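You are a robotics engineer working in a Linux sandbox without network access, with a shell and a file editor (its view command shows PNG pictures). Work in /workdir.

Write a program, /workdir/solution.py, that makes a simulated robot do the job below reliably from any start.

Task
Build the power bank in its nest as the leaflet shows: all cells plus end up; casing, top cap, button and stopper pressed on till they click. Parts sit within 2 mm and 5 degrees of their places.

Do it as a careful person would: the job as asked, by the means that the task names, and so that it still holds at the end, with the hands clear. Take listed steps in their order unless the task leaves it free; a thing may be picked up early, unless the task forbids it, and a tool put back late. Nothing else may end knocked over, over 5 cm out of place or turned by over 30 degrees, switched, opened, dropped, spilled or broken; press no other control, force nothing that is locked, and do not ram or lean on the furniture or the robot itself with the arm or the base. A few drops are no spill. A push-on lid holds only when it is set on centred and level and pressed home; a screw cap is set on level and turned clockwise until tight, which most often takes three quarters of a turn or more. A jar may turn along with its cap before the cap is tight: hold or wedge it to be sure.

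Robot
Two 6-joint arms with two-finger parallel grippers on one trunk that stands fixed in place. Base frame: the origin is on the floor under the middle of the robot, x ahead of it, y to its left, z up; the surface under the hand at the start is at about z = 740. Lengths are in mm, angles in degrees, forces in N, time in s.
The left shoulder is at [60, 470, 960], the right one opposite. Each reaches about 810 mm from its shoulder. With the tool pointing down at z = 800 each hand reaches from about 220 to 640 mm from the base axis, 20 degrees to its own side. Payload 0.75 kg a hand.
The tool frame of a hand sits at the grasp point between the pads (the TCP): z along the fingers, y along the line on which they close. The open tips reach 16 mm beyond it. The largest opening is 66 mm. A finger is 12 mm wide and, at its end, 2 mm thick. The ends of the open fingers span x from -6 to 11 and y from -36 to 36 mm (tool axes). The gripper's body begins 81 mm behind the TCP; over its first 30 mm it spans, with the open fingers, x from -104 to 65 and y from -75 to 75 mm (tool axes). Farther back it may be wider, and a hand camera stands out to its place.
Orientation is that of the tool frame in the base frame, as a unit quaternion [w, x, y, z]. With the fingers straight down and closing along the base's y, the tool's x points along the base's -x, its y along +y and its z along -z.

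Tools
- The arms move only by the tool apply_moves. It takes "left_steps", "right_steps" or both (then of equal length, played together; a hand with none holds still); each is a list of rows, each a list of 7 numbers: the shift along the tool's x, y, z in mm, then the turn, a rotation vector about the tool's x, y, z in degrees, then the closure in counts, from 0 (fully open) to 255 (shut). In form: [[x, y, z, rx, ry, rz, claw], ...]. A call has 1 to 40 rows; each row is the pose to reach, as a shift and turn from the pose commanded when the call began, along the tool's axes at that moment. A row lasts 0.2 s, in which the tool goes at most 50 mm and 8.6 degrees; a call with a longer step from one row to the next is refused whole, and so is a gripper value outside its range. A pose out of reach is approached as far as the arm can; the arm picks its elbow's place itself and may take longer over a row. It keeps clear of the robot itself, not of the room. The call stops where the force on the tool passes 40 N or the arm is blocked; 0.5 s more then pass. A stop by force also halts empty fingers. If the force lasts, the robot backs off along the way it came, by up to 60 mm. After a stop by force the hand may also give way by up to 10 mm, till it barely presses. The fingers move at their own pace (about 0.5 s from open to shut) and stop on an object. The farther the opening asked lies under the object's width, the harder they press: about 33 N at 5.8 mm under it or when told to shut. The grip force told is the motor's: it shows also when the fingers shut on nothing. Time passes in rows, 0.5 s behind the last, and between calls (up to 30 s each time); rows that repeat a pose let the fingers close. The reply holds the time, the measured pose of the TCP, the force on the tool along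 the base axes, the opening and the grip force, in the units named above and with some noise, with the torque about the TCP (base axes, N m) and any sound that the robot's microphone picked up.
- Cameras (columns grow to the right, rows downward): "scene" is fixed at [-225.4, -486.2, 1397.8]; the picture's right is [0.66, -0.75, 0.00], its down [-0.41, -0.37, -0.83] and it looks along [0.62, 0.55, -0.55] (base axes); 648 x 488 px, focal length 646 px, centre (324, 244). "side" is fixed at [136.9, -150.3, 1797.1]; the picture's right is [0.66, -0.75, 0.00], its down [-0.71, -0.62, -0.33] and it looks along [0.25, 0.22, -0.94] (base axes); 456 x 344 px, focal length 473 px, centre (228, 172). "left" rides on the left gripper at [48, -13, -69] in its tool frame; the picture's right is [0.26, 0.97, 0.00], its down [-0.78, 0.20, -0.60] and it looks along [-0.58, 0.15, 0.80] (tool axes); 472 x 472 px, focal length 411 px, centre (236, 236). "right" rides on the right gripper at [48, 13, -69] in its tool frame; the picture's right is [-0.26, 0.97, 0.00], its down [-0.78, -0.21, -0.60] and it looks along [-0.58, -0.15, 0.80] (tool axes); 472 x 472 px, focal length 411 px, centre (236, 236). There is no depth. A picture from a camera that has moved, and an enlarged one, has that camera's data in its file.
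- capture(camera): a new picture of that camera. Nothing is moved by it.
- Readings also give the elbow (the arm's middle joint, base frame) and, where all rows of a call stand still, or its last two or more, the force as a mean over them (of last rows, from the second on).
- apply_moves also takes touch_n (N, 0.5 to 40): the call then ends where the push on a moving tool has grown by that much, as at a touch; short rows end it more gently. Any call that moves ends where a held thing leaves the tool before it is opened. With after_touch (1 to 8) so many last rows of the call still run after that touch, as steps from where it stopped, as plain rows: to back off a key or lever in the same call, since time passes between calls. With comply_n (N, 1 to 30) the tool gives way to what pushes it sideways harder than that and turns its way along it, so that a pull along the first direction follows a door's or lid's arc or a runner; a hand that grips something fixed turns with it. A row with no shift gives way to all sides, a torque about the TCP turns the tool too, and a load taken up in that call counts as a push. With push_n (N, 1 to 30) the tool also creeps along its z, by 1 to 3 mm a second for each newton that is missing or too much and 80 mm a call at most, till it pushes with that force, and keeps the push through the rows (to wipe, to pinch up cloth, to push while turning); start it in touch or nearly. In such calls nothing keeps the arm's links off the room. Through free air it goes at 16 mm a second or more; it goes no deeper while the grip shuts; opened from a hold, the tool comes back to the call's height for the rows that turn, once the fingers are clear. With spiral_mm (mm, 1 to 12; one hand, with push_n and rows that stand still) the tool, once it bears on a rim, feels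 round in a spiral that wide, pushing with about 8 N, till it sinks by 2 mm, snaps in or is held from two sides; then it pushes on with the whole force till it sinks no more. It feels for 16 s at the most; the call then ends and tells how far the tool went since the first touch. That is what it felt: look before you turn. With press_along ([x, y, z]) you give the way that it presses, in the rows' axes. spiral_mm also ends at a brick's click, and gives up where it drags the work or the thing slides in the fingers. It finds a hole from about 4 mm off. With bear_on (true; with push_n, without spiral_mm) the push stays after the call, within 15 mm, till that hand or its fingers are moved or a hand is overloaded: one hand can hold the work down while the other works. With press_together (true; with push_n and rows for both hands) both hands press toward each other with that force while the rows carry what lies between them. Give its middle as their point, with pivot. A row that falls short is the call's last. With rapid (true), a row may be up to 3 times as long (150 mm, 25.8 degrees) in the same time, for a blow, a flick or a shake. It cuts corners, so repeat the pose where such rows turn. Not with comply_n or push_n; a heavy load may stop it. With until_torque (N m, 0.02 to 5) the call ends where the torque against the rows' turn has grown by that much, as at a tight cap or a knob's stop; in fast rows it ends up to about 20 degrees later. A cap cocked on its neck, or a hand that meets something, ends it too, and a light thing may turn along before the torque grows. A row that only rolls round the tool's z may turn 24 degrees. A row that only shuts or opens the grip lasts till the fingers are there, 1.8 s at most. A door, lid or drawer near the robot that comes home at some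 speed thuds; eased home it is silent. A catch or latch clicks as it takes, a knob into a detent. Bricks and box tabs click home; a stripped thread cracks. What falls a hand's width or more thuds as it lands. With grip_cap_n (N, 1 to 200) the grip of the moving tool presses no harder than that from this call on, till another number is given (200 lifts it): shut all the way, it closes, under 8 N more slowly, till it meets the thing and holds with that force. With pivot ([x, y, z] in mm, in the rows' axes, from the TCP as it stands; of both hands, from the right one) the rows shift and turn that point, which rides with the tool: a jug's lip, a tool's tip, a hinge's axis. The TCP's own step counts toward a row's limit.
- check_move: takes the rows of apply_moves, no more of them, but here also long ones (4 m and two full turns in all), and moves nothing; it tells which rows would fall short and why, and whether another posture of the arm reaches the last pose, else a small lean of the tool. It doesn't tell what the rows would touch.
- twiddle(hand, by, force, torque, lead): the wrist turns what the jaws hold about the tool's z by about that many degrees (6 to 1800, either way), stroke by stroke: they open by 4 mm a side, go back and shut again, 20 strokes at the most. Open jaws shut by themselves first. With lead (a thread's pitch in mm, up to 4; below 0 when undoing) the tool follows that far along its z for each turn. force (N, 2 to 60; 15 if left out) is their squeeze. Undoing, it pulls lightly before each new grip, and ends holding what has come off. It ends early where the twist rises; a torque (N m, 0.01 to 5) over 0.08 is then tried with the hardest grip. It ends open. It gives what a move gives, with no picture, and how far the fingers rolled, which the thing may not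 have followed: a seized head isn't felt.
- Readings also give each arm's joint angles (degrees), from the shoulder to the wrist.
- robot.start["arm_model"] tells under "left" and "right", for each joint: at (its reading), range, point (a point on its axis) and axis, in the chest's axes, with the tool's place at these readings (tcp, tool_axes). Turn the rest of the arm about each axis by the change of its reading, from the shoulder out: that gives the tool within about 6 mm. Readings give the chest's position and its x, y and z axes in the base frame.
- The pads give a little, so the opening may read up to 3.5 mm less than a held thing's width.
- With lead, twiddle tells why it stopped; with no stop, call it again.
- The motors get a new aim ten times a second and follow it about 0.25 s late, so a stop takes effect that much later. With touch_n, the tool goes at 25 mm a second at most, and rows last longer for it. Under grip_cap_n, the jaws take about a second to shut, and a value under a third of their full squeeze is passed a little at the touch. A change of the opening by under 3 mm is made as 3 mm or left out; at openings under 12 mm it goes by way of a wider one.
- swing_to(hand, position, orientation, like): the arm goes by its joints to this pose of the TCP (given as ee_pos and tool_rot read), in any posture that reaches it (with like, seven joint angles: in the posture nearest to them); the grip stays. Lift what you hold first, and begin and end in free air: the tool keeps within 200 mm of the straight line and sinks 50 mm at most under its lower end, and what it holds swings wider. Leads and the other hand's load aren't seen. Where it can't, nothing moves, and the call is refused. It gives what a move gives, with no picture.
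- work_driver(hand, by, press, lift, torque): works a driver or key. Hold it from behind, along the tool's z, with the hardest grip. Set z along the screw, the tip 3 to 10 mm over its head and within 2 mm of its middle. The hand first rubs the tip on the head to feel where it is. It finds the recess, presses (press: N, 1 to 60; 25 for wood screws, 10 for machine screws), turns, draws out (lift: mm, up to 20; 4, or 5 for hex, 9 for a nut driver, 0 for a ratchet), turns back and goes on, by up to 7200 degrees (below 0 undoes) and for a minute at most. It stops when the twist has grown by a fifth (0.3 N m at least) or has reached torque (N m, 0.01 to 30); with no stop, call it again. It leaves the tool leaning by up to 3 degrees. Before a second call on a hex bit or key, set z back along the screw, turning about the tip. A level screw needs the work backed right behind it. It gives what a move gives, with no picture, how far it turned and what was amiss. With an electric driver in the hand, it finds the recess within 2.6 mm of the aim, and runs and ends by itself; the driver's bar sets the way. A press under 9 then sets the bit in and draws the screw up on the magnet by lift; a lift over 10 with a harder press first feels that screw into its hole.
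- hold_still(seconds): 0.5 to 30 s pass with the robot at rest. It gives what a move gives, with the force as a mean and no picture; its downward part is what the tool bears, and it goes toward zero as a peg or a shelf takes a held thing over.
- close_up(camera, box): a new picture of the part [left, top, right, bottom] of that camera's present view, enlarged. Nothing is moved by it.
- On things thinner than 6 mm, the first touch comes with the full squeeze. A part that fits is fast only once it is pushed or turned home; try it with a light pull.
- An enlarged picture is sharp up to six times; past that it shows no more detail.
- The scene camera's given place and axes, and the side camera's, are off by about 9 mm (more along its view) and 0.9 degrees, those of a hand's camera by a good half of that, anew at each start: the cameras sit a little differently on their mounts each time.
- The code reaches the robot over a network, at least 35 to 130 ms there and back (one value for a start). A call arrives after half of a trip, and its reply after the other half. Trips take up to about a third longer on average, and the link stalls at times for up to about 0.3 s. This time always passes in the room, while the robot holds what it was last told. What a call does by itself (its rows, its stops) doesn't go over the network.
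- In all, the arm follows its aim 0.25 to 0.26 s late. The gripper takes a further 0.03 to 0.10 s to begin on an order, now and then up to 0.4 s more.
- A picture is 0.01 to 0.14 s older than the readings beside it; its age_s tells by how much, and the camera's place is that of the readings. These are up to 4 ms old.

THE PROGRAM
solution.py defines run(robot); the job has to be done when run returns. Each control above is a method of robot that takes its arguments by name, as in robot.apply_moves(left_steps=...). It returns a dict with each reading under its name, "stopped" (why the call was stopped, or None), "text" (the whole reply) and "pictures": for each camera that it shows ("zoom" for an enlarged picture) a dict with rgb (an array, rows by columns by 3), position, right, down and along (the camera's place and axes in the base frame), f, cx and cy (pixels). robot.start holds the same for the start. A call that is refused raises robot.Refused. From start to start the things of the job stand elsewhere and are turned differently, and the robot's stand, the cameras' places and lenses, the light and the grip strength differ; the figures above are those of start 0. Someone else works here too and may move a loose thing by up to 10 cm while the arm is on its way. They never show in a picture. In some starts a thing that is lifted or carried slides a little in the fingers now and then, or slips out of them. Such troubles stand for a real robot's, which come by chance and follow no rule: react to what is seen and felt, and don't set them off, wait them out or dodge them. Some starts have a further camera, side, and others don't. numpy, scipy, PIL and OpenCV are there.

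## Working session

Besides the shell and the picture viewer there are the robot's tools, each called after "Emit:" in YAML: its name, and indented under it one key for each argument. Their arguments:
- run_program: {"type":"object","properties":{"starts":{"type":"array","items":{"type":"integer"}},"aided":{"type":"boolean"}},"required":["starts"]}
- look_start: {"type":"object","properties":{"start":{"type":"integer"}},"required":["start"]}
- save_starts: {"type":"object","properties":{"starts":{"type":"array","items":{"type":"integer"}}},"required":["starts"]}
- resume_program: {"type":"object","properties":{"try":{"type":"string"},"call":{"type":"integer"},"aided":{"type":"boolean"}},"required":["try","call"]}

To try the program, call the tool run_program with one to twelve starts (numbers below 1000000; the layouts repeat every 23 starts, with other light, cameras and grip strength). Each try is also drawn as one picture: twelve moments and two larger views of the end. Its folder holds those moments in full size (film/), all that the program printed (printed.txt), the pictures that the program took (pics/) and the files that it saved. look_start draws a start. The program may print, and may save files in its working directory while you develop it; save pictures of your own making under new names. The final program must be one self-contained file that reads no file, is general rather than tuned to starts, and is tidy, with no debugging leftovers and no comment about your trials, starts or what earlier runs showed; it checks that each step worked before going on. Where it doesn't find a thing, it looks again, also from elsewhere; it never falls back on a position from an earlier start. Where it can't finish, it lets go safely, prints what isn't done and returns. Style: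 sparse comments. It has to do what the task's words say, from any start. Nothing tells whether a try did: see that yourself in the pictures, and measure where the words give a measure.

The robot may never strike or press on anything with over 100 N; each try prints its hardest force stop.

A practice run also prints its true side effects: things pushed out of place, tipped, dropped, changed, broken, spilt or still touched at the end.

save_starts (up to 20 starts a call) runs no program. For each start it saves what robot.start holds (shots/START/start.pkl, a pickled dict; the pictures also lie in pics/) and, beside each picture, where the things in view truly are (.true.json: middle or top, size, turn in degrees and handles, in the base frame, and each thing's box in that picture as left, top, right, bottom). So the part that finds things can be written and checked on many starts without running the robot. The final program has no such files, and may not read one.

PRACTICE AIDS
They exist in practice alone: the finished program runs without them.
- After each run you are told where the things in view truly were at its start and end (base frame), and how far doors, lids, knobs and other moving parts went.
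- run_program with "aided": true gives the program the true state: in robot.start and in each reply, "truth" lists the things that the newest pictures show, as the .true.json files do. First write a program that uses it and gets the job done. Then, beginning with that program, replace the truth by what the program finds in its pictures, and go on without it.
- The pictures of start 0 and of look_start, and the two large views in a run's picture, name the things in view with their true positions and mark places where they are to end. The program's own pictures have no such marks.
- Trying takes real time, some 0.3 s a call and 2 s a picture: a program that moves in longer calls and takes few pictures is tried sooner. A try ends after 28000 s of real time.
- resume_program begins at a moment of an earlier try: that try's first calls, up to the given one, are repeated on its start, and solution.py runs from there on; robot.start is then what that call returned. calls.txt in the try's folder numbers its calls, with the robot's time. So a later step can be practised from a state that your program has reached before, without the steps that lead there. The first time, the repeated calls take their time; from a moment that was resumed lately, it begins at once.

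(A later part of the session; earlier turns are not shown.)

```bash
cd /workdir; sed -n 222,420p src/l_work.py
```

```text
                return shots
            self.stack.loosen()
        if clear:
            raise Lost('the %s is not in its place' % self.guides()[0].kind)
        return shots

    def approach(self):
        job, arm, rig = self.job, self.arm, self.rig
        others = [thing for thing in job.built if thing.kind == self.thing.kind]
        away = -4 * sum(np.sign(x) for thing in others if abs(x := (inv(self.place) @ thing.T)[0, 3]) < 1.5 * PITCH)
        tops = [box_of(*thing.body())[:, 2].max() - self.place[2, 3] for thing in self.stack.things if thing not in others]
        entry = max(self.gate.height, *tops)
        job.travel(arm, arm.joints(reachable(arm, self.tool_at(entry + 21, (away, -32, 0)))))
        rig.anchor(arm)
        self.look()
        rig.line(arm, self.tool_at(entry + 17, (away, 0, 0)), 12)
        rig.line(arm, self.tool_at(entry + 7, (away / 4, 0, 0)), 5)
        self.watcher = job.watch(arm, self.scene())
        if job.check_poles(self.thing, self.look(clear=True)):
            arm.grasp = inv(arm.tool()) @ self.thing.T
            raise Trouble('the cell is upside down')

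    def descend(self, height):
        """Goes down in short stretches that keep the part on its line."""
        start = self.height().mean()
        for level in np.linspace(start, height, int(abs(start - height) / 14) + 2)[1:]:
            self.rig.line(self.arm, self.tool_at(level, INSET * self.uphill), 5, free=False)
            if level > height:
                box = apply(self.arm.grasp, box_of(self.thing.mesh, ALONE))
                self.rig.steer(self.arm, self.tool_at(level), box, (1.2, 1.2, 3), 3, self.axes)
        if start - height > 20:
            self.look()

    def try_gate(self, aside):
        """Aims the part at the gate and dips it; where it lands on the rim, feels round. Tells whether it is through."""
        arm, rig, gate = self.arm, self.rig, self.gate
        depth = max(gate.height - 3.5, self.lowest() - 0.5)
        inside = max(gate.height - 1.9, 0.65 * gate.height + 0.35 * self.lowest())
        q = arm.joints(self.tool_at(gate.height, aside + INSET * self.uphill))
        arc = arm.motion(q, self.points()).mean(0)[:, 1]
        axes = self.axes - np.outer(EZ, arc @ self.axes / arc[2]) * (1, 1, 0)
        tolerance = np.where(self.leading[:, None], (*gate.play, 1.1), (9, 1.4, self.rise / 3.5))
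        if rig.steer(arm, arm.tool(q + SHOULDER * 2.5 / arc[2]), apply(arm.grasp, self.corners), tolerance, 10, axes) > 3:
            return False
        rig.dip(arm, self.points().mean(0), self.height().mean() - depth)
        if self.height().max() > inside and gate.rub:
            middle = self.tool_at(self.height().mean(), aside)
            rig.bear(arm, middle, self.points().mean(0), 5)
            for sideways in RUBS:
                if sideways <= gate.rub and self.height().mean() > inside:
                    rig.rub(arm, middle, self.points().mean(0), 5, sideways)
        elif self.height().min() > inside:
            rig.dip(arm, self.points().mean(0), self.height().mean() - depth + 2.2)
        self.stack.jog(arm)
        if self.thing.kind != 'cell' or self.height().max() > inside:
            self.look()
        return self.height().max() < inside

    def enter(self):
        """Gets the part through the present gate, and past the last one as far down as it goes in the hand."""
        arm, rig, gate = self.arm, self.rig, self.gate
        belief, drifts = (1 + 2 * norm(BIASES) ** 2) ** -1.5, [np.zeros(2)]
        for _ in range(8):
            aim = BIASES[np.argmax(passing(BIASES, np.add(gate.play, 0.1)) @ belief)] - np.mean(drifts, 0)
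            if self.try_gate(np.r_[aim, 0]) and (gate is not self.step.gates[-1] or self.lower()):
                return
            landed = (self.offsets() - INSET * self.uphill)[:, :2]
            belief *= 1 - 0.85 * passing(landed, gate.play).min(0)
            drifts.append(np.clip(landed.mean(0) - aim, -0.8, 0.8))
            rig.line(arm, shifted(arm.tool(), (gate.height + 5.5 - self.height().min()) * EZ), 4, free=False)
            if gate is self.step.gates[0]:
                rig.anchor(arm)
            self.stack.jog(arm)
            self.look(clear=gate is self.step.gates[0])
            rig.line(arm, self.tool_at(gate.height + 3, INSET * self.uphill), 4)
        raise Trouble('the %s does not go in' % self.thing.kind)

    def lower(self):
        """Takes the part down in stretches, while it follows; tells whether it came far enough."""
        arm, rig, low = self.arm, self.rig, self.lowest()
        if self.step.slope[0]:
            return self.slide(min(low + 0.8, 3.3))
        if self.step.slope[1]:
            return self.line_up(max(low + 1, 2.8))
        while (height := self.height().mean()) > low + 0.6:
            if height > low + 3.5:
                rig.line(arm, self.tool_at(max(height - 5.5, low)), 3, free=False)
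            else:
                rig.dip(arm, self.points().mean(0), height - low + 0.5)
            if self.height().mean() > height - 1:
                break
        if self.height().mean() > low + 1.2 and self.gate.rub and not self.step.clicks:
            rig.bear(arm, arm.tool(), self.points().mean(0), 7)
        return self.step.clicks or self.height().mean() < low + 3.5

    def slide(self, height):
        """Moves a sloping part sideways till its lower edge has met the posts, so that it falls in when let go."""
        goal = self.tool_at(height, -1.3 * self.uphill)
        self.rig.line(self.arm, goal, 1.5, free=False)
        return self.rig.steer(self.arm, goal, self.points(), (1.5, 0.7, 1), 3, self.axes) < 4

    def line_up(self, height):
        """Brings a sloping part's lower end to the wall and its upper end over the opening, so that it falls in when let go."""
        arm, rig = self.arm, self.rig
        rig.steer(arm, self.tool_at(height, 1.5 * self.uphill), self.points(), (1, 0.45, 0.8), 3, self.axes)
        tolerance = np.where(self.leading[:, None], (0.5, 0.5, 0.9), (9, 0.35, 9))
        for tries in (6, 0, 6, 0, 6):
            if not tries:
                self.look()
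            miss = rig.steer(arm, self.tool_at(height, -0.5 * self.uphill), apply(arm.grasp, self.corners), tolerance, tries, self.axes)
            if not tries and miss < 1.4:
                break
        return self.height().max() < self.gate.height - 1

    def clicked(self):
        return self.rig.clicks > self.clicks

    def press(self, arm, point):
        """Pushes down harder and harder till there is a click, then eases off."""
        start = arm.tool()
        with contextlib.suppress(Trouble):
            for force in PUSHES:
                if not self.clicked():
                    self.rig.bear(arm, shifted(start, (arm.tool() - start)[2, 3] * EZ), point, force)
        self.rig.bear(arm, arm.tool(), point, 3)

    def touch(self, X):
        """Sets the shut fingertips of a hand lightly on the point X; tells the arm and the point on it that touches."""
        job = self.job
        cost, arm, T, point = job.fingertip([X], self.axes, Room(job.heights(), np.full(EXTENT, TABLE, np.float32)))
        if not np.isfinite(cost):
            raise Trouble('out of reach')
        job.hover(arm, T)
        self.look(arm)
        job.set_on(arm, T, point)
        self.stack.jog(arm)
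        return arm, point

    def seen(self):
        """Where the part lies now that it is let go, and how far its corners are from their places."""
        job, thing, shots = self.job, self.thing, self.look()
        seat = min(twins_of(thing.kind, self.guided(self.place)), key=lambda T: norm(gap(T, thing.T)[3:]))
        best = job.refit(thing, shots, spread((1.2, 1.2, 0.4), (0.5, 0.5, 1)), seat)
        high, (length, width, _) = self.step.gates[-1].height, thing.mesh.hi
        tilts = [about(axis, sign * min(np.degrees(high / size / 2), 20)) for axis, size in ((0, width), (1, length)) for sign in (-1, 1)]
        for askew in [pose(high * EZ), *(pose(high / 2 * EZ, R) for R in tilts if length > 45)]:
            fit = job.refit(thing, shots, spread(1.5, (3, 1.5, 1.5), self.axes), seat @ askew)
            if fit.score > best.score + 0.04:
                best = fit
        if best.score < 0.2:
            raise Lost('the %s is gone from its seat' % thing.kind)
        thing.T = best.T
        return apply(best.T, self.corners) - apply(seat, self.corners)

    def settle(self, off):
        """Nudges a part that lies on a rim toward its place, with a fingertip near its worse end."""
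        ends = off.reshape(2, 2, 3).mean(1)
        worse = int(np.argmax(norm(ends)))
        normal = self.thing.T[:3, 2] * (1, 1, 0)
        way = unit(-ends[worse] * (1, 1, 0) / 2 + unit(normal) * min(norm(normal) / 0.03, 1))
        spot = apply(self.thing.T, ((2 * worse - 1) * 42, 0, 2 if self.thing.kind in PLATES else self.thing.mesh.hi[2]))
        arm, _ = self.touch(spot)
        self.rig.line(arm, shifted(arm.tool(), way * (norm(ends[worse, :2]) + 2.5) - EZ), 2, free=False)
        self.job.withdraw(arm)

    def review(self):
        """Brings both cameras back to look at the part."""
        self.job.look_over(self.arm, self.thing, self.leg.hold)
        self.watcher = self.job.watch(self.arm, self.scene())

    def check(self):
        """Makes sure that the part let go lies in its seat, or ready to be pressed home."""
        limit = self.gate.height - 1.2 if self.step.clicks else 1.8
        for attempt in range(5):
            off = self.seen()
            if off[:, 2].max() < limit or self.clicked():
                return
            if attempt == 4 or self.thing.kind in ('cell', 'casing', *SMALL) or norm(off).max() > 12:
                raise Trouble('the %s is not in its seat' % self.thing.kind)
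            self.settle(off)
            self.review()

    def put_in(self):
        job, arm, thing, step = self.job, self.arm, self.thing, self.step
        self.approach()
        for self.gate in step.gates:
            self.descend(self.gate.height + 3)
            self.enter()
        for _ in range(2):
            if thing.kind == 'casing' and not self.clicked():
                self.press(arm, self.points().mean(0))
        if thing.kind == 'casing' and not self.clicked():
            raise Trouble('the casing does not click')
        job.let_go(arm, self.leg.release, push_on=thing.kind == 'casing')
        self.stack.jog(arm)
        if not self.clicked():
            self.check()
        for _ in range(3):
            if step.clicks and not self.clicked():
```

```bash
cd /workdir; sed -n 420,640p src/l_work.py
```

```text
            if step.clicks and not self.clicked():
                presser, point = self.touch(apply(thing.T, (0, 0, thing.mesh.hi[2])))
                self.press(presser, point)
                job.withdraw(presser)
        if step.clicks and not self.clicked():
            job.doubts.append('the %s did not click' % thing.kind)

    def run(self):
        try:
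            self.put_in()
        finally:
            self.stack.place(0 * self.stack.mean)
        self.thing.T, self.thing.step = self.place, self.step
        self.job.loose.remove(self.thing)
        self.job.built.append(self.thing)


# ---------------------------------------------------------------- handling the parts

# Thin plates roll out of a hard grip.
GRIPS, HARD_GRIP = {'green plate': 5, 'red plate': 5, 'board': 15}, 200
TIPS = TIP + np.outer((-0.1, 0.1), EY)
PATIENCE = 2600  # seconds after which no further attempt is begun


class Leg:
    """One carry of a part: by which arm and grasp, from which pose to which, and whether that is its seat."""

    def __init__(self, thing, arms, grasps, legs, cost):
        source, target, choice = legs[0]
        self.thing, self.cost, self.last = thing, cost, len(legs) == 1
        self.arm, self.grasp = arms[choice // len(grasps)], grasps[choice % len(grasps)]
        self.start, skew = source.ways[source.way[choice]]
        self.hold = inv(self.start) @ skewed(self.start @ self.grasp.T, *skew)
        self.end, self.askew = target.ways[target.way[choice]][0], norm(np.divide(skew, (9, 18))) > 1.45
        self.opening, self.release, self.failures = source.opening[choice], target.opening[choice], 0


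@contextlib.contextmanager
def shunning(arm, T):
    """Makes the arm's plans avoid the tool pose T from now on if something goes wrong meanwhile."""
    try:
        yield
    except Lost:
        raise
    except Trouble:
        arm.shunned.append(T)
        raise


def holds(arm, grasp):
    return arm.width > 0.25 and -4.5 < arm.width - grasp.width < 3


def squared(grasp, planned):
    """A part's pose in the tool frame, centred between the fingers and flat to them as the planned grasp has it."""
    pinch = apply(planned.T, TIP)
    R = turn_onto(grasp[:3, :3] @ planned.T[:3, 1], EY) @ grasp[:3, :3]
    return pose(apply(grasp, pinch) * (1, 0, 1) - R @ pinch, R)


def drags_of(thing, room):
    """The ways to drag a long part by one end over free ground: from where, to where, and how it then lies as it trails."""
    points = box_points(*zip(thing.mesh.lo, thing.mesh.hi), 15)
    sunk = min(room.over(room.tight, thing.T, points), 0)
    for end, heading in itertools.product((-1, 1), range(-100, 101, 20)):
        ahead = end * unit(thing.T[:3, 0] * (1, 1, 0))
        start = np.r_[(thing.middle() + 40 * ahead)[:2], box_of(*thing.body())[:, 2].max()]
        for distance in range(15, 91, 15):
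            turn = heading - 2 * np.degrees(np.arctan(np.tan(np.radians(heading / 2)) * np.exp(-distance / 65)))
            stop = start + distance * about(2, heading) @ ahead
            T = pose(stop, about(2, turn)) @ pose(-start) @ thing.T
            if room.over(room.tight, T, points) < max(sunk, -8) - 2:
                break
            yield start, stop, T


class Builder(Table):

    def __init__(self, robot):
        super().__init__(robot)
        self.leg, self.stale, self.doubts = None, True, []
        self.cleared, self.raked = collections.Counter(), collections.Counter()

    def part(self, kind):
        return next(thing for thing in [self.nest] + self.built if thing.kind == kind)

    def seat(self, step):
        return self.part(step.base).T @ step.seat

    def steps_left(self):
        return [step for step in STEPS if all(thing.step is not step for thing in self.built)]

    def outlook(self, thing, without):
        """The step for a thing, its seat, and the heights of the stack and of all else when its turn has come."""
        steps, stack = self.steps_left(), list(self.built)
        own = [step for step in steps if step.kind == thing.kind]
        step = own[0 if own[0] is steps[0] else -1]
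        for coming in steps[:steps.index(step) + 1]:
            stack.append(Thing(coming.kind, next(t for t in [self.nest] + stack if t.kind == coming.base).T @ coming.seat))
        gone = {earlier.kind for earlier in steps[:steps.index(step)]} - {thing.kind}
        rest = self.heights([thing, *without, *self.built, *(t for t in self.loose if t.kind in gone)])
        return step, stack[-1].T, height_map([t.body() for t in stack[:-1]]), rest

    def route(self, thing, aside=False, later=False, without=(), held=None, avoid=(), spots=16):
        """The first leg of the best way for a thing to its seat, or None.

        aside: by way of a spot on the table, away from the points to avoid; later: as it would be when its turn has come;
        held: the leg that has it in hand.
        """
        step, seat, stack, rest = self.outlook(thing, without)
        then, grasps = np.maximum(stack, rest), list(grasps_of(thing.kind))
        now = then if later else self.heights([thing, *without])
        if held:
            T = inv(held.arm.grasp)
            grasps.append(Grasp(apply(T, TIP), T[:3, :3], 0, held.grasp.width, 0, held.grasp.last))
        slopes = (step.slope, -step.slope)[:1 + step.slope.any()]
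        goal = Station([sloped(thing.kind, T, slope) for T in twins_of(thing.kind, seat) for slope in slopes])
        floor = np.maximum(stack if thing.kind == 'cell' else seat[2, 3] + step.rim - step.spare, rest).astype(np.float32)
        rate_stations(self.arms, thing.kind, grasps, [goal], Room(then, floor))
        goal.cost[~np.tile([grasp.last for grasp in grasps], 2)] = np.inf
        # As a last resort the hand goes nearer to the tall furniture than it likes to.
        snug = np.where(now > self.fixed, now, np.maximum(cv2.erode(self.fixed, disc(5)), np.minimum(self.fixed, TABLE + 25)))
        sunk = np.clip(self.fixed[cell_of(thing.T[:3, 3])] - thing.T[2, 3], 0, 2) * (thing.kind in THIN)
        stops, lying = None, twins_of(thing.kind, shifted(thing.T, sunk * EZ))
        for skews, heights in ((SQUARE, now), (ASKEW, now), (ASKEW, snug))[:1 if held else 3]:
            start = Station(lying, skews=skews)
            rate_stations(self.arms, thing.kind, grasps, [start], Room(heights, now))
            if held:
                start.cost[:] = np.inf
                start.cost[(self.arms.index(held.arm) + 1) * len(grasps) - 1] = 0
            cost, legs = cheapest_route(start, [], goal, not aside)
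            if cost > 6.5 and np.isfinite(start.cost).any():
                stops = self.stops(thing.kind, grasps, np.maximum(now, then), avoid, spots) if stops is None else stops
                cost, legs = cheapest_route(start, stops, goal, not aside)
            if legs and (cost < 10 or held or skews is ASKEW):
                return Leg(thing, self.arms, grasps, legs, cost)

    def spots(self, heights, radius, near, avoid=(), most=8):
        """Free places on the table, away from the nest, for a thing of that radius that may be turned to fit in."""
        area = self.area & (norm(GRID_POINTS - self.nest.T[:2, 3]) > 35 + 0.75 * radius)
        for X in avoid:
            area &= norm(GRID_POINTS - X[:2]) > 50
        return free_spots(heights, area, radius + 12, near, most)

    def stops(self, kind, grasps, heights, avoid, most):
        radius = norm((SHAPES[kind].hi - SHAPES[kind].lo)[[0, 2]]) / 2 + 6
        near = self.nest.T[0, 3] - 130, self.nest.T[1, 3] / 2
        spots = self.spots(heights, radius, near, avoid, most // (1 + (kind in THIN)))
        if kind in THIN:
            # With one end over the edge of a mat, a thin plate is easy to take again.
            rims = (self.fixed > TABLE + 3) & (cv2.erode(self.fixed, disc(10)) < TABLE + 1)
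            spots += free_spots(heights, self.area, 22, near, most, rims)
        stops = stations_at(kind, spots, heights)
        if stops:
            rate_stations(self.arms, kind, grasps, stops, Room(heights))
        return stops

    def in_nest(self, thing):
        return np.all(np.abs(apply(inv(self.nest.T) @ thing.T, thing.mesh.skin)[:, :2]) < (60, 20), 1).any()

    def best_leg(self, things, aside):
        """The cheapest carry of one of the things, or else of a neighbour that is in their way."""
        for spots in (16, 40):
            legs = [leg for thing in things if (leg := self.route(thing, aside, spots=spots))]
            if legs:
                return min(legs, key=lambda leg: leg.cost)
        for thing in things:
            spacing = {other: min(norm(other.middle() - X) for X in (thing.middle(), self.nest.T[:3, 3]))
                       for other in self.loose if other is not thing and self.cleared[other.kind] < 2 * KINDS[other.kind].count}
            near = sorted(spacing, key=spacing.get)[:6]
            for blockers in [[other] for other in near] + [near]:
                freed = self.route(thing, aside, without=blockers)
                legs = [leg for other in (blockers if freed else ())
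                        if (leg := self.route(other, aside=True, avoid=[thing.middle(), other.middle(), freed.end[:3, 3]]))]
                if legs:
                    leg = min(legs, key=lambda leg: leg.cost)
                    self.cleared[leg.thing.kind] += 1
                    return leg

    def choose(self):
        """What to carry next: what lies in the nest, what the stack will put out of reach, or the part whose turn it is.

        None if a part had to be raked first.
        """
        kind = self.steps_left()[0].kind
        due, inside = [t for t in self.loose if t.kind == kind], [t for t in self.loose if self.in_nest(t)]
        if not due:
            raise Lost('no %s is in sight' % kind)
        if inside and (leg := self.best_leg(inside, len(inside) > 1 or inside[0] not in due)):
            return leg
        for thing in self.loose:
            if thing.kind != kind and not thing.can_wait:
                thing.can_wait, waiting = True, self.route(thing, later=True)
                if not waiting or waiting.cost > 8:
                    leg = self.route(thing, aside=True) if waiting else self.best_leg([thing], True)
                    if leg and (not waiting or leg.cost < waiting.cost - 0.5):
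                        thing.can_wait = False
                        return None if self.rake(thing, leg) else leg
                    if self.rake(thing, waiting):
                        thing.can_wait = False
                        return None
        leg = self.best_leg(due, False)
        if self.rake(due[0], leg):
            return None
        if not leg:
            self.lose(due[0])
        return leg

    def look_over(self, arm, thing, hold):
        """Takes the arm to where it sees the whole thing, near to where it will grip it."""
        room, X = self.room(), box_of(*thing.body())
        is_long = thing.mesh.hi[0] > 45
        shifts = itertools.product((45, 60, 30) if is_long else (0, 20, -15), (0, 20, -20) if is_long else (40, -40, 25, -25), (-55, -80))
        T = reachable(arm, shifted(thing.T @ hold @ pose(list(shifts)), 15 * EZ))
        for share in (0.85, 0.45):
            q = self.viewpoints(arm, T, X, room, share)
            if not len(q):
                q = self.viewpoints(arm, orbit(arm, thing.middle(), (140, 240), (0, 45)), X, room, share)
                q = q[np.argsort(np.abs(q - arm.joints(thing.T @ hold)).max(1))]
            if len(q):
```

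```bash
cd /workdir; cat src/k_job.py
```

```text
# ---------------------------------------------------------------- keeping track of the table

SURVEY = np.array([(250, 430, 0), (430, 430, 0), (440, 270, 0), (420, 100, -15), (250, 50, 0), (250, 240, 0)])
SURVEY_SHIFTS = [(0, 0, 0), (25, 40, 18), (-15, -20, -18), (10, 70, -10)]
LEAST_SCORE, GOOD_SCORE = 0.26, 0.5
STAND = 846.0  # the height of the robot's own stand, along the near edge of the maps


def orbit(arm, target, distances, slants, headings=(-180, 180), count=4000):
    """Random tool poses in which the camera looks at the target, from within those ranges."""
    rng = np.random.default_rng(count)
    distance, slant, heading, roll, u, v = (rng.uniform(*span, count) for span in (
        distances, slants, headings, (-180, 180), (-8, 8), (-20, 3)))
    R = about(2, heading) @ about(1, 180 - slant)
    return pose(target - distance[:, None] * R[..., 2], R @ about(2, roll) @ about(0, v) @ about(1, u)) @ inv(arm.lens())


def box_of(mesh, T):
    return apply(T, list(itertools.product(*zip(mesh.lo, mesh.hi))))


def bearing(v):
    return np.degrees(np.arctan2(v[..., 1], v[..., 0]))


def unspun(kind, T, like):
    """T, for a round part turned about its axis to be most like the other pose."""
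    return pose(T[:3, 3], turn_onto(like[:3, 2], T[:3, 2]) @ like[:3, :3]) if kind in KINDS and KINDS[kind].is_round else T


def same_place(a, b):
    return a.kind == b.kind and norm(a.middle() - b.middle()) < 8 and (
        a.kind in SMALL or norm(np.ptp(box_of(*a.body()), axis=0) - np.ptp(box_of(*b.body()), axis=0)) < 16)


def lacking(things):
    """How many parts of each kind there are besides these."""
    return collections.Counter({name: kind.count for name, kind in KINDS.items()}) - collections.Counter(t.kind for t in things)


class Table:
    """What is known of the things on the table, and the looking that keeps it so."""

    def __init__(self, robot):
        self.rig = Rig(robot)
        self.arms = self.rig.arms
        self.furniture, self.loose, self.built, self.missed = [], [], [], []
        self.fixed = np.full(EXTENT, TABLE, np.float32)
        self.nest, self.sweeps = None, 0

    def heights(self, without=()):
        return np.maximum(self.fixed, height_map([thing.body() for thing in self.loose + self.built if thing not in without]))

    def room(self, without=()):
        return Room(self.heights(without))

    def around(self, X, without=()):
        """Bodies near the point X that may hide others."""
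        things = [thing for thing in self.loose + self.built + self.furniture if thing.kind in (*KINDS, 'nest', 'cell mat')]
        bodies = [thing.body() for thing in things if thing not in without and norm(thing.middle() - X) < 75 + max(thing.mesh.hi)]
        return bodies + [(arm.load.mesh, arm.tool() @ arm.grasp) for arm in self.arms if arm.load and arm.load not in without]

    def hiding(self, things, shots):
        hands = [body for arm in self.arms if any(shot.arm is not arm for shot in shots) for body in arm.fingers()]
        return self.around(things[0].middle(), things) + hands

    def other(self, arm):
        return self.arms[arm is self.arms[0]]

    def high(self, arm, x, y, yaw):
        return arm.joints(reachable(arm, pose((x, y * arm.side, 990), about(2, yaw * arm.side) @ DOWN)))

    def park(self, arm, room):
        arm.opening = arm.opening if arm.load else 66
        home = self.high(arm, *SURVEY[0])
        if np.abs(arm.q - home).max() > 6:
            self.rig.follow({arm: self.rig.course(arm, home, room)})

    def travel(self, arm, q, room=None):
        """Takes the arm to the joint angles q, and first parks the other if that is in the way."""
        room, other = room or self.room(), self.other(arm)
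        path = self.rig.course(arm, q, room)
        if between_arms(arm, path, other).min() < 90:
            self.park(other, room)
        self.rig.follow({arm: path}, wait=1)

    def sweep(self):
        """Pictures of the whole table from above; the arms take turns over its middle."""
        stops, shots = SURVEY + SURVEY_SHIFTS[self.sweeps % len(SURVEY_SHIFTS)], []
        self.sweeps += 1
        for k in range(len(stops)):
            goals = {arm: self.high(arm, *stops[(k + lag) % len(stops)]) for arm, lag in zip(self.arms, (0, len(stops) // 2))}
            for arm in self.arms * (k == 0):
                arm.opening = 66
                self.travel(arm, goals[arm])
            if k:
                self.rig.follow({arm: subdivided(arm.q, [q], 42) for arm, q in goals.items()}, wait=1)
            shots += [self.rig.shot(arm) for arm in self.arms]
        return shots

    def viewpoints(self, arm, T, X, room, share=0.99):
        """Joint angles for those tool poses T that leave the hand room and give its camera a free view of the points X."""
        q = arm.joints(T)
        good = (strain(q) < 2) & (T[:, 0, 3] > 200) & (T[:, 2, 2] < -0.4)
        T, q = T[good], q[good]
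        camera = T @ arm.lens()
        u = arm.camera.pixels(apply(inv(camera), X))
        at = np.clip(u.astype(int), 0, arm.camera.size - 1)
        shown = arm.camera.inside(u, 12) & (self.windows[arm][at[..., 1], at[..., 0]] > 0)
        line = X + np.linspace(0.12, 1, 16)[:, None, None, None] * (camera[:, None, :3, 3] - X)
        shown &= np.all(line[..., 2] > room.tight[cell_of(line)], 0)
        good = shown.mean(1) >= share
        if good.any():
            good[good] = room.over(room.wide, T[good], np.r_[opened(np.r_[FINGER_ENDS, FINGER_ROOTS], 66), HAND_BODY]) > 20
        return q[good]

    def calibrate(self, shots):
        """Finds the nest and learns each arm's errors from looking at it from several sides."""
        fits = [(shot, fit) for shot in shots if (fit := sight_nest(shot))]
        if not fits:
            raise Trouble('the nest is not in sight')
        nest = Thing('nest', levelled(max(fits, key=lambda f: f[1].score)[1].T, TABLE + 10))
        sightings = [Sighting(shot, nest, fit) for shot, fit in fits if norm(gap(fit.T, nest.T)[:2]) < 70]
        anchor = {nest: (nest.T, spread((100, 100, 0.2), (0.05, 0.05, 20)))}
        calibrate(self.arms, sightings, anchor)
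        for shot in shots:
            shot.place()
        backdrop = [(thing.mesh, shifted(thing.T, -20 * EX)) for thing in find_furniture(Evidence(shots, nest))]
        self.fixed = height_map(backdrop, TABLE + 95)
        room = Room(self.fixed, height_map(backdrop))
        for arm in self.arms:
            q = self.viewpoints(arm, orbit(arm, nest.T[:3, 3], (200, 330), (0, 50), count=9000), box_of(*nest.body()), room, 0.7)
            seen = 0
            for _ in range(9):
                if seen == 5 or not len(q):
                    break
                J = arm.sway(q, np.tile(nest.T[:3, 3], (len(q), 1))) / np.sqrt(np.diag(MODEL_ERROR))[:, None]
                gain = np.linalg.slogdet(J @ arm.doubt @ np.swapaxes(J, 1, 2) + np.eye(6))[1]
                best = q[np.argmax(gain - np.abs(q - arm.q).max(1) / 150)]
                q = q[np.abs(q - best).max(1) > 20]
                self.travel(arm, best, room)
                shots.append(self.rig.shot(arm))
                fit = sight_nest(shots[-1], nest)
                if fit:
                    sightings.append(Sighting(shots[-1], nest, fit))
                    calibrate(self.arms, sightings, anchor)
                    seen += sightings[-1].misfit < 40
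            if seen < 3:
                raise Trouble('the nest could not be seen well enough')
        for shot in shots:
            shot.place()
        return nest

    def survey(self):
        """Looks the table over; the first time this also calibrates the arms and finds the furniture."""
        missing = self.audit() if self.built else []
        shots, first = self.sweep(), not self.nest
        if first:
            self.windows = {shot.arm: 1 - shot.cover(shot.fingers(), margin=4) for shot in shots[:2]}
            nest = self.calibrate(shots)
            evidence = Evidence(shots, nest)
            evidence.furniture = self.furniture = [nest] + find_furniture(evidence)
            self.nest, self.area = nest, work_area(evidence)
            self.fixed = height_map([thing.body() for thing in self.furniture])
            self.fixed[0] = STAND
        self.take_stock(shots, missing)
        for thing in self.loose:
            if first and thing.kind in PLATES and abs(thing.T[2, 3] - TABLE - 13) < 3:
                thing.T = levelled(thing.T, TABLE + 13)
                self.fixed = np.maximum(self.fixed, height_map([(SHAPES['riser'], thing.T)]))

    def take_stock(self, shots, missing):
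        """Finds all parts that are not built in yet; one that is missing from the stack is struck off if it turns up elsewhere."""
        present = [thing for thing in self.built if thing not in missing]
        wanted, evidence = lacking(present), Evidence(shots, self.nest, self.furniture, present)
        ground, plates = np.minimum(self.fixed, TABLE + 6), [name for name in wanted if name in PLATES]
        found = find_parts(evidence, wanted, self.area, ground) + find_parts(evidence, plates, self.area, ground, 7)
        if present:
            stack = height_map([thing.body() for thing in present])
            found += find_parts(evidence, wanted, cv2.dilate(stack, disc(8)) > TABLE, np.full(EXTENT, stack.max()))
        for thing in self.loose:
            fit = self.refit(thing, best_shots(shots, *thing.body(), 4), spread(1.5, 1))
            found.append((0.14 if fit.points < 30 else 0.9 * fit.score * (fit.score > 0.35), thing))
        found = [(worth * 0.6 ** self.misses(thing), thing) for worth, thing in found]
        strays = [thing for thing in choose_parts(found, wanted, present) if all(
            norm(thing.middle() - other.middle()) > 4 for other in missing)]
        for thing in missing:
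            surplus = sum(stray.kind == thing.kind for stray in strays) > lacking(self.built)[thing.kind]
            if surplus and all(other.step.base != thing.kind for other in self.built):
                self.built.remove(thing)
        self.loose = [next((old for old in self.loose if same_place(old, thing)), thing)
                      for thing in choose_parts(found, lacking(self.built), self.built)]

    def misses(self, thing):
        """How often this thing was looked for here in vain."""
        return sum(same_place(thing, missed) for missed in self.missed)

    def lose(self, thing):
        self.loose.remove(thing)
        self.missed.append(thing)
        raise Lost('the %s is not where it was' % thing.kind)

    def refit(self, thing, shots, cov, T=None):
        T = thing.T if T is None else T
        fit = fit_part(shots, thing.mesh, T, cov, self.hiding([thing], shots))
        fit.T = unspun(thing.kind, fit.T, T)
        return fit

    def locate(self, thing, shots, cov, T=None):
        """A refit that also copes with the thing being much farther off than expected."""
        near, far = (self.refit(thing, shots, cov * k, T) for k in (1, 12))
        if max(near.score, far.score) < GOOD_SCORE + 0.15 and thing.mesh.hi[0] > 45 and thing in self.loose:
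            slid = [self.refit(thing, shots, cov * 6, near.T @ pose((x, 0, 0))) for x in (-45, -30, -15, 15, 30, 45)]
            far = max([far] + [fit for fit in slid if fit.score > GOOD_SCORE], key=lambda fit: fit.score)
        return self.refit(thing, shots, cov, far.T) if far.score > near.score + 0.07 else near

    def close_look(self, X, slants, heading=None, unlike=(), distances=(145, 230)):
        """An enlarged shot of the points X, looking along that heading or unlike those shots; None if there is no view."""
        heights, target, options = self.heights(), X.mean(0), []
        room = Room(heights, np.where(norm(GRID_POINTS - target[:2]) < norm(X - target).max() + 3, TABLE, heights))
        headings = (-180, 180) if heading is None else (heading - 40, heading + 40)
        for arm in self.arms:
            q = self.viewpoints(arm, orbit(arm, target, distances, slants, headings), X, room, 0.85)
            sight = target - (arm.tool(q) @ arm.lens())[:, :3, 3]
            cost = norm(sight) / 100 + strain(q) / 2 + np.abs(q - arm.q).max(1) / 80
            for shot in unlike:
                cost += np.maximum(60 - angle(sight, target - shot.T[:3, 3]), 0) / 10
            options += [(cost.min(), arm, q[cost.argmin()])] if len(q) else []
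        if options:
            _, arm, q = min(options, key=lambda option: option[0])
            arm.opening = 66
            self.travel(arm, q)
            return self.rig.shot(arm, target + 1.35 * (X - target))

    def examine(self, thing):
        """Finds out from near which way up and round a part lies, where the survey cannot tell."""
        if thing.kind in SMALL:
            self.examine_small(thing)
        elif thing.kind == 'casing':
            self.examine_casing(thing)
        elif thing.kind == 'cell' and abs(thing.T[2, 2]) < 0.95:
            self.examine_cell(thing)
        elif thing.kind == 'cell':
            thing.T, thing.polarity = max((thing.T, thing.turned(OVER)), key=lambda T: T[2, 2]), 1.2
        thing.examined = True

    def examine_small(self, thing):
        X, shots = thing.middle() + 9 * np.array(list(itertools.product((-1, 1), (-1, 1), (-0.4, 1)))), []
        for _ in range(2):
            shots.append(self.close_look(X, (38, 60), unlike=shots) or self.close_look(X, (0, 38), unlike=shots))
            if not shots[-1]:
                raise Trouble('the %s cannot be looked at' % thing.kind)
        colour, others = KINDS[thing.kind].colour, self.hiding([thing], shots)
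        alike = [t.body() for t in self.loose + self.built if t is not thing and KINDS[t.kind].colour == colour]
        worth, T = posed_small(thing, [Portrait(shot, thing, others, shot.cover([self.nest.body()], colour, 6) | shot.cover(alike, margin=12))
                                       for shot in shots])
        if worth < 0.2 / (1 + self.misses(thing)):
            self.lose(thing)
        thing.T = T

    def examine_casing(self, thing):
        poses = [thing.turned(twin) for twin in KINDS['casing'].twins]
        thing.T = max(poses, key=lambda T: T[0, 1] - 2 * T[2, 1] + T[2, 2])
        X = apply(thing.T, [(x, -14.2, z) for x in (-40, 40) for z in (15, 67)])
        shot = self.close_look(X, (0, 35)) if thing.T[2, 1] < -0.5 else self.close_look(X, (35, 62), bearing(thing.T[:3, 1]))
        if shot:
            thing.T = self.refit(thing, [shot], spread((3, 3, 1), (1, 1, 2))).T
            if label_ink(shot, thing.turned(about(1, 180))) > 1.2 * label_ink(shot, thing.T):
                thing.T = thing.turned(about(1, 180))

    def examine_cell(self, thing):
        for T in sorted((thing.T, thing.turned(OVER)), key=lambda T: -T[2, 2]) * 2:
            shot = self.close_look(apply(T, circle(20, 66, n=8) + 3 * EZ), (35, 62), bearing(-T[:3, 2]))
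            if shot:
                thing.T = self.refit(thing, [shot], spread(2, 2)).T
                self.check_poles(thing, [shot])
            if thing.polarity > 1.2:
                return

    def check_poles(self, thing, shots):
        """Turns a cell's pose end for end if the shots, with all seen before, say so; tells whether it did."""
        if thing.kind == 'cell' and thing.polarity < 3:
            thing.polarity += plus_sign(shots, thing, self.hiding([thing], shots))
        swapped = thing.polarity < 0
        if swapped:
            thing.T, thing.polarity = thing.turned(about(1, 180)), -thing.polarity
        return swapped

    def audit(self):
        """The parts last built in that are not to be seen in their places."""
        X, shots, missing = np.concatenate([box_of(*thing.body()) for thing in self.built]), [], []
        front = bearing(self.nest.T[:3, 1])
        for heading in (front - 35, front + 35):
            shots += filter(None, [self.close_look(X, (25, 55), heading, distances=(220, 340))])
        for thing in self.built[::-1]:
            fit = self.refit(thing, shots, spread((2, 2, 1), (1, 1, 1.5)))
            if fit.points > 150 and fit.score < 0.2:
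                missing.append(thing)
            elif thing.kind != 'cell':
                break
        return missing
```

```bash
cd /workdir; cat src/j_rig.py; cat dev/hooks.py
```

```text
# ---------------------------------------------------------------- moving the arms

def between(A, B, pace):
    """Poses along the straight line from A to B, at most pace mm apart."""
    d = gap(B, A)
    share = np.linspace(0, 1, int(max(norm(d[:3]), 6 * norm(d[3:])) / pace) + 2)[1:, None]
    return pose(A[:3, 3] + share * d[:3], rot(share * d[3:]) @ A[:3, :3])


def reachable(arm, T):
    """T, drawn toward the shoulder as far as the arm needs."""
    wrist = T[..., :3, 3] - HAND * T[..., :3, 2] - arm.stand()[:3, 3]
    level = wrist * (1, 1, 0)
    most = np.sqrt((REACH + 4) ** 2 - wrist[..., 2] ** 2)
    return shifted(T, -unit(level) * np.maximum(norm(level) - most, 0)[..., None])


def hand_points(arm):
    """Points on the hand and on its load, in the tool frame."""
    points = [opened(FINGER_ENDS[::3], max(arm.width, arm.opening)), opened(FINGER_ROOTS, arm.width), HAND_BODY]
    if arm.load:
        points.append(apply(arm.grasp, box_points(*zip(arm.load.mesh.lo, arm.load.mesh.hi), 15)))
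    return np.concatenate(points)


def ways_along(q0, path):
    """The way each joint goes in each row of a path; one that hardly moves rests, one that pauses keeps its way."""
    steps = np.diff(np.r_[[q0], path], axis=0)
    ways = np.sign(steps) * (np.abs(steps) > 0.004) * (np.abs(steps).sum(0) > 0.07)
    for k in range(1, len(ways)):
        ways[k] = np.where(ways[k], ways[k], ways[k - 1])
    return ways


# How far a move typically misses: as a whole, and joint by joint.
TOOL_JITTER, JOINT_JITTER = spread(0.52, 0.13), np.diag([0.03, 0.1, 0.08, 0.04, 0.05, 0.04]) ** 2
JOINT_SETS = np.array(list(itertools.product((0, 1), repeat=6))[1:])


class Rig:
    def __init__(self, robot):
        self.robot = robot
        self.arms = [Arm(name, robot.start) for name in ('left', 'right')]
        self.clicks, self.time = 0, 0.0

    def take(self, reply):
        self.clicks += reply['text'].count('snap') - reply['text'].count('pop')
        self.time = reply.get('time', self.time)
        for arm in self.arms:
            arm.read(reply)
        return reply

    def anchor(self, arm):
        """Rows count from the commanded pose, which drifts and is unknown after a stop; a swing in free air sets it."""
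        aim = arm.lead(arm.q, 0)
        T = chain(arm.shoulder, aim)[0]
        try:
            self.take(self.robot.swing_to(hand=arm.name, position=T[:3, 3].tolist(), like=arm.angles,
                                          orientation=np.roll(Rotation.from_matrix(T[:3, :3]).as_quat(), 1).tolist()))
            arm.aim, arm.aim_known = aim, True
        except self.robot.Refused:
            pass

    def send(self, aims, **options):
        """Plays joint aims, given row by row for one or both arms."""
        if not all(np.isfinite(rows).all() for rows in aims.values()):
            raise Trouble('out of reach')
        aims = {arm: within_limits(arm.aim, rows) for arm, rows in aims.items()}
        count = max(map(len, aims.values()))
        for first in range(0, count, 40):
            part = {arm: rows[np.minimum(np.arange(first, min(first + 40, count)), len(rows) - 1)] for arm, rows in aims.items()}
            steps = {arm.name + '_steps': arm.rows(rows).tolist() for arm, rows in part.items()}
            reply = self.take(self.robot.apply_moves(**steps, **options))
            stopped = reply['stopped'] or 'out of reach' in reply['text'] and 'out of reach'
            for arm, rows in part.items():
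                arm.aim = arm.q if stopped else rows[-1]
                arm.aim_known &= not stopped
            if stopped:
                raise Trouble('the arm was stopped: %s' % stopped)

    def follow(self, paths, wait=0, free=True):
        """Takes the arms along joint paths, after taking up their slack; in free air this also teaches how large that is."""
        if not all(np.isfinite(path).all() for path in paths.values()):
            raise Trouble('out of reach')
        aims, sure = {}, {}
        for arm, path in paths.items():
            ways = ways_along(arm.q, path)
            sure[arm] = ways[-1] * (np.abs(path[-1] - np.r_[[arm.q], path][max(len(path) - 2, 0)]) > 0.4)
            aims[arm] = np.r_[[arm.lead(arm.q, 0.8 * ways[0])], arm.lead(path, ways)[[*range(len(path)), *[-1] * wait]]]
        self.send(aims)
        for arm in paths:
            if free and arm.aim_known:
                arm.learn(sure[arm])

    def line(self, arm, T, pace=12, wait=0, free=True):
        self.follow({arm: arm.joints(reachable(arm, between(arm.tool(), T, pace)))}, wait, free)

    def grip(self, arm, opening, push_on=False, **options):
        arm.opening = np.clip(opening, 0, 66)
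        self.send({arm: (arm.aim if push_on else arm.lead(arm.q, 0))[None]}, **options)

    def shot(self, arm, X=None):
        """A picture by the arm's camera, enlarged to show the points X if they are given."""
        if X is None:
            return Shot(self.take(self.robot.capture(camera=arm.name))['pictures'][arm.name], arm)
        u = arm.camera.pixels(apply(inv(arm.tool() @ arm.lens()), X))
        side = int(np.clip(np.ptp(u, axis=0).max() + 20, 90, arm.camera.size.min()))
        corner = np.clip((u.min(0) + u.max(0) - side) / 2, 0, arm.camera.size - side).astype(int)
        reply = self.take(self.robot.close_up(camera=arm.name, box=[*corner.tolist(), *(corner + side).tolist()]))
        return Shot(reply['pictures']['zoom'], arm)

    def steer(self, arm, goal, points, tolerance, tries, axes=np.eye(3)):
        """Corrects the tool till the points it carries are that near, along the axes, to where they would be at the goal.

        Tells how far off they stay, in tolerances.
        """
        tolerance, extra = np.broadcast_to(tolerance, points.shape), np.zeros((2, 6))
        for attempt in range(tries + 1):
            off = ((apply(goal, points) - apply(arm.tool(), points)) @ axes / tolerance).ravel()
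            if attempt == tries or np.abs(off).max() < 1 + attempt / tries / 2:
                return np.abs(off).max()
            J = (axes.T @ arm.motion(arm.q, points) / tolerance[..., None]).reshape(-1, 6)
            T, pivots, hinges = chain(np.zeros(3), arm.q)
            inverse = np.linalg.pinv(twists(pivots, hinges, T[:3, 3]))
            # Every joint that moves adds its jitter, so only those are used that are worth it.
            some = J * JOINT_SETS[:, None]
            steps = np.linalg.solve(np.swapaxes(some, 1, 2) @ some + np.eye(6), (off @ some)[..., None])[..., 0]
            jitter = np.sum(some @ (inverse @ TOOL_JITTER @ inverse.T + JOINT_JITTER) * some, (1, 2))
            step, before = steps[np.argmin(np.sum((off - steps @ J.T) ** 2, 1) + jitter)], arm.q
            way = np.sign(step)
            ways = np.array([way < 0, way > 0])
            self.send({arm: (arm.lead(before + step, way) + (extra * ways).sum(0))[None]})
            # A joint that stuck or missed is aimed that much farther or nearer when it next goes the same way.
            stuck = (arm.q - before) * way < 0.3 * np.abs(step)
            extra += ways * np.where(stuck, 0.08 * way, 0.4 * np.clip(before + step - arm.q, -0.5, 0.5))

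    def dip(self, arm, point, depth):
        """Lowers a point that the tool carries by the shoulder alone, which the other joints' jitter does not disturb."""
        turn = -depth / arm.motion(arm.q, point[None])[0, 2, 1]
        self.follow({arm: arm.q + np.linspace(0, turn, int(abs(depth) / 2.5) + 2)[1:, None] * SHOULDER}, free=False)

    def land(self, arm, point):
        """Lowers a point that is nearly there till it rests lightly on what is under it."""
        for _ in range(4):
            before = apply(arm.tool(), point)[2]
            self.dip(arm, point, 2.4)
            if before - apply(arm.tool(), point)[2] < 1.2:
                return

    def bear(self, arm, T, point, force):
        """Makes a point on the tool push straight down with that force."""
        self.send({arm: np.linspace(arm.aim, arm.pushing(T, point, -force * EZ), 4)[[1, 2, 3, 3]]})

    def rub(self, arm, T, point, force, sideways):
        """Bears down on a point and pushes it sideways, once all round."""
        forces = np.roll(circle(2 * sideways, -force, n=8), int(2 * sideways), 0)
        self.send({arm: arm.pushing(T, point, np.r_[forces, forces[:1], [-force * EZ]])})

    def course(self, arm, goal, room):
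        """Joint angles row by row to the goal: up, across and down, as low as the room allows."""
        ends = [arm.tool(), arm.tool(goal)]
        points, ways = hand_points(arm), []
        for T, q in zip(ends, (arm.q, goal)):
            inward = unit((arm.shoulder - T[:3, 3]) * (1, 1, 0))
            ways.append([(0, q[None])])
            for rise, back in itertools.product((20, 40, 70, 110, 160, 220), (0, 50, 130)):
                up = shifted(T, min(rise, 40) * EZ)
                steps = np.r_[between(T, up, 20), between(up, shifted(T, rise * EZ + back * inward), 35)[int(rise <= 40 and not back):]]
                steps = arm.joints(reachable(arm, steps))
                if np.all((steps > LOWER_LIMIT) & (steps < UPPER_LIMIT)):
                    ways[-1].append((rise + back, np.r_[[q], steps]))
        best = -np.inf, None
        for (_, out), (_, home) in sorted(itertools.product(*ways), key=lambda pair: pair[0][0] + pair[1][0]):
            path = np.r_[out, subdivided(out[-1], [home[-1]], 42), home[::-1][1:]]
            T = arm.tool(np.linspace(path[:-1], path[1:], 4, axis=1)[:, :3].reshape(-1, 6))
            T = np.r_[T, ends[1:]]
            gone = np.r_[0, np.cumsum(norm(np.diff(T[:, :3, 3], axis=0)))]
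            clear = room.over(room.wide, T, points)
            spare = (clear - np.minimum(32, np.minimum(clear[0] + 0.7 * gone, clear[-1] + 0.7 * (gone[-1] - gone)))).min()
            if spare > best[0]:
                best = spare, path[1:]
            if spare > -2:
                break
        if best[0] < -22:
            raise Trouble('no way for the arm')
        return best[1]


# ------------------------------------------------ dev hooks
import pickle,time,sys,traceback,os,re,resource
np.set_printoptions(precision=2,suppress=True,linewidth=200)
_LOG=open('log.txt','w',buffering=1); _N=[0]; _TRUTH={}; _PIC=[0]; _T0=time.time(); _JOB=[None]; _SIM=[0]
_KIND={'bottom cap':'bottom cap','green contact plate':'green plate','black cell holder':'black holder','round cell':'cell','orange cell holder':'orange holder','red contact plate':'red plate','control board':'board','outer casing':'casing','top cap':'top cap','power button':'button','dust stopper':'stopper'}
def say(*a): print('[%d]'%_N[0],*a,file=_LOG)
class Spy:
    def __init__(s,r): s._r=r; s.start=r.start; s.Refused=r.Refused
    def __getattr__(s,name):
        f=getattr(s._r,name)
        def g(**kw):
            if os.path.exists('/workdir/STOP') or os.path.exists('STOP'): raise KeyboardInterrupt('stop file')
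            try: r=f(**kw)
            finally: _N[0]+=1
            _SIM[0]=r.get('time',_SIM[0])
            if name in('capture','close_up'):
                _TRUTH['now']=r.get('truth',[])
                if re.search('heard|sound|click|thud|snap|pop',r['text']): say('PICTEXT',r['text'][-200:])
            else:
                h=[k[:-6] for k in kw if k.endswith('_steps')] or [kw.get('hand','left')]; o={k:v for k,v in kw.items() if not k.endswith('_steps') and name!='swing_to'}
                extra=[l for l in r['text'].split('\n') if not re.match(r'(time|left_|right_|chest|stops so far|(left|right) joints allow)',l) and l.strip()]
                for a in h[:1]:
                    print('   %d t%.0f %s n%d'%(_N[0],r['time'],a[0],len(kw.get(a+'_steps',[]))),r[a+'_ee_pos'],'F',r[a+'_contact_force'],'w',r[a+'_grip_width'],r[a+'_gripper_force'],o or '',*(['EXTRA',' | '.join(extra)] if extra else []),file=_LOG)
            return r
        return g
def truth_of(kind,X):
    c=[t for t in _TRUTH.get('now',[]) if _KIND.get(t['name'],t['name'])==kind]
    t=min(c,key=lambda t:norm(np.subtract(t['centre'],X)),default=None)
    return t and 'TRUE %s yaw %g tilt %g'%([int(c) for c in t['centre']],t['yaw'],t['tilt']) or ''
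def told(T,mesh):
    return '%s yaw %.1f tilt %.1f'%(apply(T,(mesh.lo+mesh.hi)/2).round(1),np.degrees(np.arctan2(T[1,0],T[0,0])),angle(T[:3,2],EZ))
def _wrap(cls,name,before=None,after=None):
    f=getattr(cls,name)
    def g(self,*a,**k):
        if before: before(self,*a,**k)
        r=f(self,*a,**k)
        if after: after(self,r,*a,**k)
        return r
    setattr(cls,name,g)
def _fit(tag,t,f): say(tag,t.kind,'s%.2f n%d'%(f.score,f.points),'moved',gap(f.T,t.T).round(1),told(f.T,t.mesh),truth_of(t.kind,t.middle()))
_wrap(Table,'locate',after=lambda s,f,t,*a,**k:_fit('locate',t,f))
def _stack(s,found,shots,guides):
    ax=s.things[0].T[:3,:3]; g=np.mean([s.links[s.things.index(t)]@s.mean for t in guides],0)
    say('stack',len(shots),'s%.2f n%d'%(found.mean() if len(found) else 0,len(found)),'guide',(g[:3]@ax).round(1),g[3:].round(1),*['%s %s'%(sh.arm.name[0],np.r_[s.mean[s.number(sh.arm)][:3]@ax,s.mean[s.number(sh.arm)][3:]].round(1)) for sh in shots])
_wrap(Stack,'look',after=_stack)
_wrap(Fitting,'look',after=lambda s,r,*a,**k:s.arm.load and say('LOOK',s.thing.kind,'h',s.height().round(1),'off',(s.axes.T@(apply(s.arm.tool(),s.points())-apply(s.tool_at(0),s.points())).T)[:2,[0,-1]].round(1).tolist()))
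_wrap(Rig,'steer',after=lambda s,r,*a,**k:r>1.5 and say('STEER miss %.1f'%r))
_wrap(Builder,'watch',after=lambda s,r,*a:r or say('NOWATCH'))
_wrap(Builder,'grasp',after=lambda s,r,l:say('GRIPPED',l.arm.width,l.arm.squeeze,'want',l.grasp.width))
_wrap(Fitting,'seen',after=lambda s,off:say('SEEN',s.thing.kind,'z',off[:,2].round(1),'xy',(off@s.axes)[[0,-1],:2].round(1).tolist(),truth_of(s.thing.kind,s.thing.middle())))
_wrap(Fitting,'enter',after=lambda s,r:say('ENTERED',s.thing.kind,s.gate.height,s.height().round(1),'low %.1f'%s.lowest()))
_wrap(Fitting,'lower',after=lambda s,r:say('LOWERED',s.thing.kind,r,s.height().round(1)))
_wrap(Fitting,'press',after=lambda s,r,*a:say('PRESSED',s.thing.kind,s.clicked()))
_wrap(Fitting,'settle',before=lambda s,off:say('SETTLE',s.thing.kind))
_wrap(Fitting,'run',after=lambda s,r:say('BUILT',s.thing.kind,len(s.job.built),'sim %.0f real %.0f cpu %.0f mem %d'%(_SIM[0],time.time()-_T0,time.process_time(),resource.getrusage(0).ru_maxrss/1024)))
_wrap(Rig,'dip',before=lambda s,*a:say('DIP'))
_wrap(Table,'examine',after=lambda s,r,t:(t.kind in(*SMALL,'casing') or t.kind=='cell' and t.T[2,2]<.95) and say('EXAMINED',t.kind,told(t.T,t.mesh),truth_of(t.kind,t.middle())))
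_wrap(Table,'check_poles',after=lambda s,r,t,sh:t.kind=='cell' and say('poles',r,'%.1f'%t.polarity))
_wrap(Table,'take_stock',after=lambda s,r,*a:say('STOCK',len(s.loose),'; '.join('%s %s %.0f'%(t.kind,t.middle().round().astype(int),angle(t.T[:3,2],EZ)) for t in s.loose)))
_wrap(Table,'audit',after=lambda s,r:say('AUDIT',len(s.built),[t.kind for t in r]))
_wrap(Builder,'pick',before=lambda s,l:say('PICK',l.thing.kind,l.arm.name,'cost %.1f'%l.cost,'last' if l.last else 'ASIDE %s'%l.end[:3,3].round(),'at',apply(l.grasp.T,TIP).round(1),'z',l.grasp.T[:3,2].round(2),l.opening,l.release))
_wrap(Builder,'rake',after=lambda s,r,t,*a:r and say('RAKED',t.kind,told(t.T,t.mesh)))
_wrap(Stack,'loosen',before=lambda s:say('LOOSEN'))
_wrap(Builder,'abandon',before=lambda s,a:say('ABANDON'))
_wrap(Builder,'put_down',before=lambda s,l:say('PUT',l.thing.kind))
class _P(pickle.Pickler):
    def persistent_id(s,o):
        if isinstance(o,type) and globals().get(o.__name__) is o: return('c',o.__name__)
        if isinstance(o,Spy): return('r',)
        if isinstance(o,Mesh): return('m',next(k for k,v in SHAPES.items() if v is o))
        if isinstance(o,Step): return('s',STEPS.index(o))
        if isinstance(o,np.ndarray) and o.ndim==3 and o.size>2e5: return('z',)
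def save(job):
    import gzip; os.makedirs('st',exist_ok=True)
    with gzip.open('st/%04d.pkl'%_N[0],'wb',1) as f: _P(f).dump(job)
def restore(robot,path):
    import gzip
    class U(pickle.Unpickler):
        def persistent_load(s,p): return {'c':lambda:globals()[p[1]],'r':lambda:robot,'m':lambda:SHAPES[p[1]],'s':lambda:STEPS[p[1]],'z':lambda:None}[p[0]]()
    job=_JOB[0]=U(gzip.open(path)).load(); _N[0]=int(path[-8:-4])
    if robot: job.rig.take(robot.start)
    for t in job.built: t.T=job.seat(t.step)
    return job
_advance=Builder.advance
import ctypes; _libc=ctypes.CDLL('libc.so.6')
def advance(self):
    save(self); _libc.malloc_trim(0)
    try: _advance(self)
    except Exception as e:
        say('TROUBLE',repr(e),'in',[f.name for f in traceback.extract_tb(e.__traceback__) if f.name not in('g','advance')][-4:])
        if not isinstance(e,Trouble): say('BUG',traceback.format_exc())
        _N.append(0)
        if len(_N)>MAXTROUBLE or not isinstance(e,Trouble) and len(_N)>3: raise KeyboardInterrupt('too many troubles')
        raise
Builder.advance=advance; MAXTROUBLE=12
def _keep(self,s,arm,X=None):
    os.makedirs('shots',exist_ok=True); job=_JOB[0]
    pickle.dump(dict(rgb=cv2.imencode('.png',s.rgb)[1],f=s.f,centre=s.centre,T=s.T,arm=arm.name,trims=[a.trim for a in self.arms],balance=s.balance,fingers=[[T for m,T in a.fingers()] for a in self.arms],truth=_TRUTH.get('now'),
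        things=[(t.kind,t.T) for t in job.loose+job.built+job.furniture],load=[(a.load.kind,a.tool()@a.grasp) for a in self.arms if a.load]),open('shots/%04d.pkl'%_N[0],'wb'))
_wrap(Rig,'shot',after=_keep)
_wrap(Builder,'__init__',after=lambda s,r,robot:_JOB.__setitem__(0,s))
_run=run
def run(robot):
    _guard(LIMIT); robot=Spy(robot)
    try:
        if robot.start['time']>0:
            job=restore(robot,next(p for p in open('/workdir/dev/RESUME').read().split() if '_'+os.getcwd().split('_')[-1]+'/' in p)); job.build(); job.finish(); print(job.doubts,[s.kind for s in job.steps_left()])
        else: _run(robot)
    except KeyboardInterrupt as e: print('aborted',e)
    say('END',len(_JOB[0].built),'sim %.0f real %.0f'%(_SIM[0],time.time()-_T0))
LIMIT=2300
```

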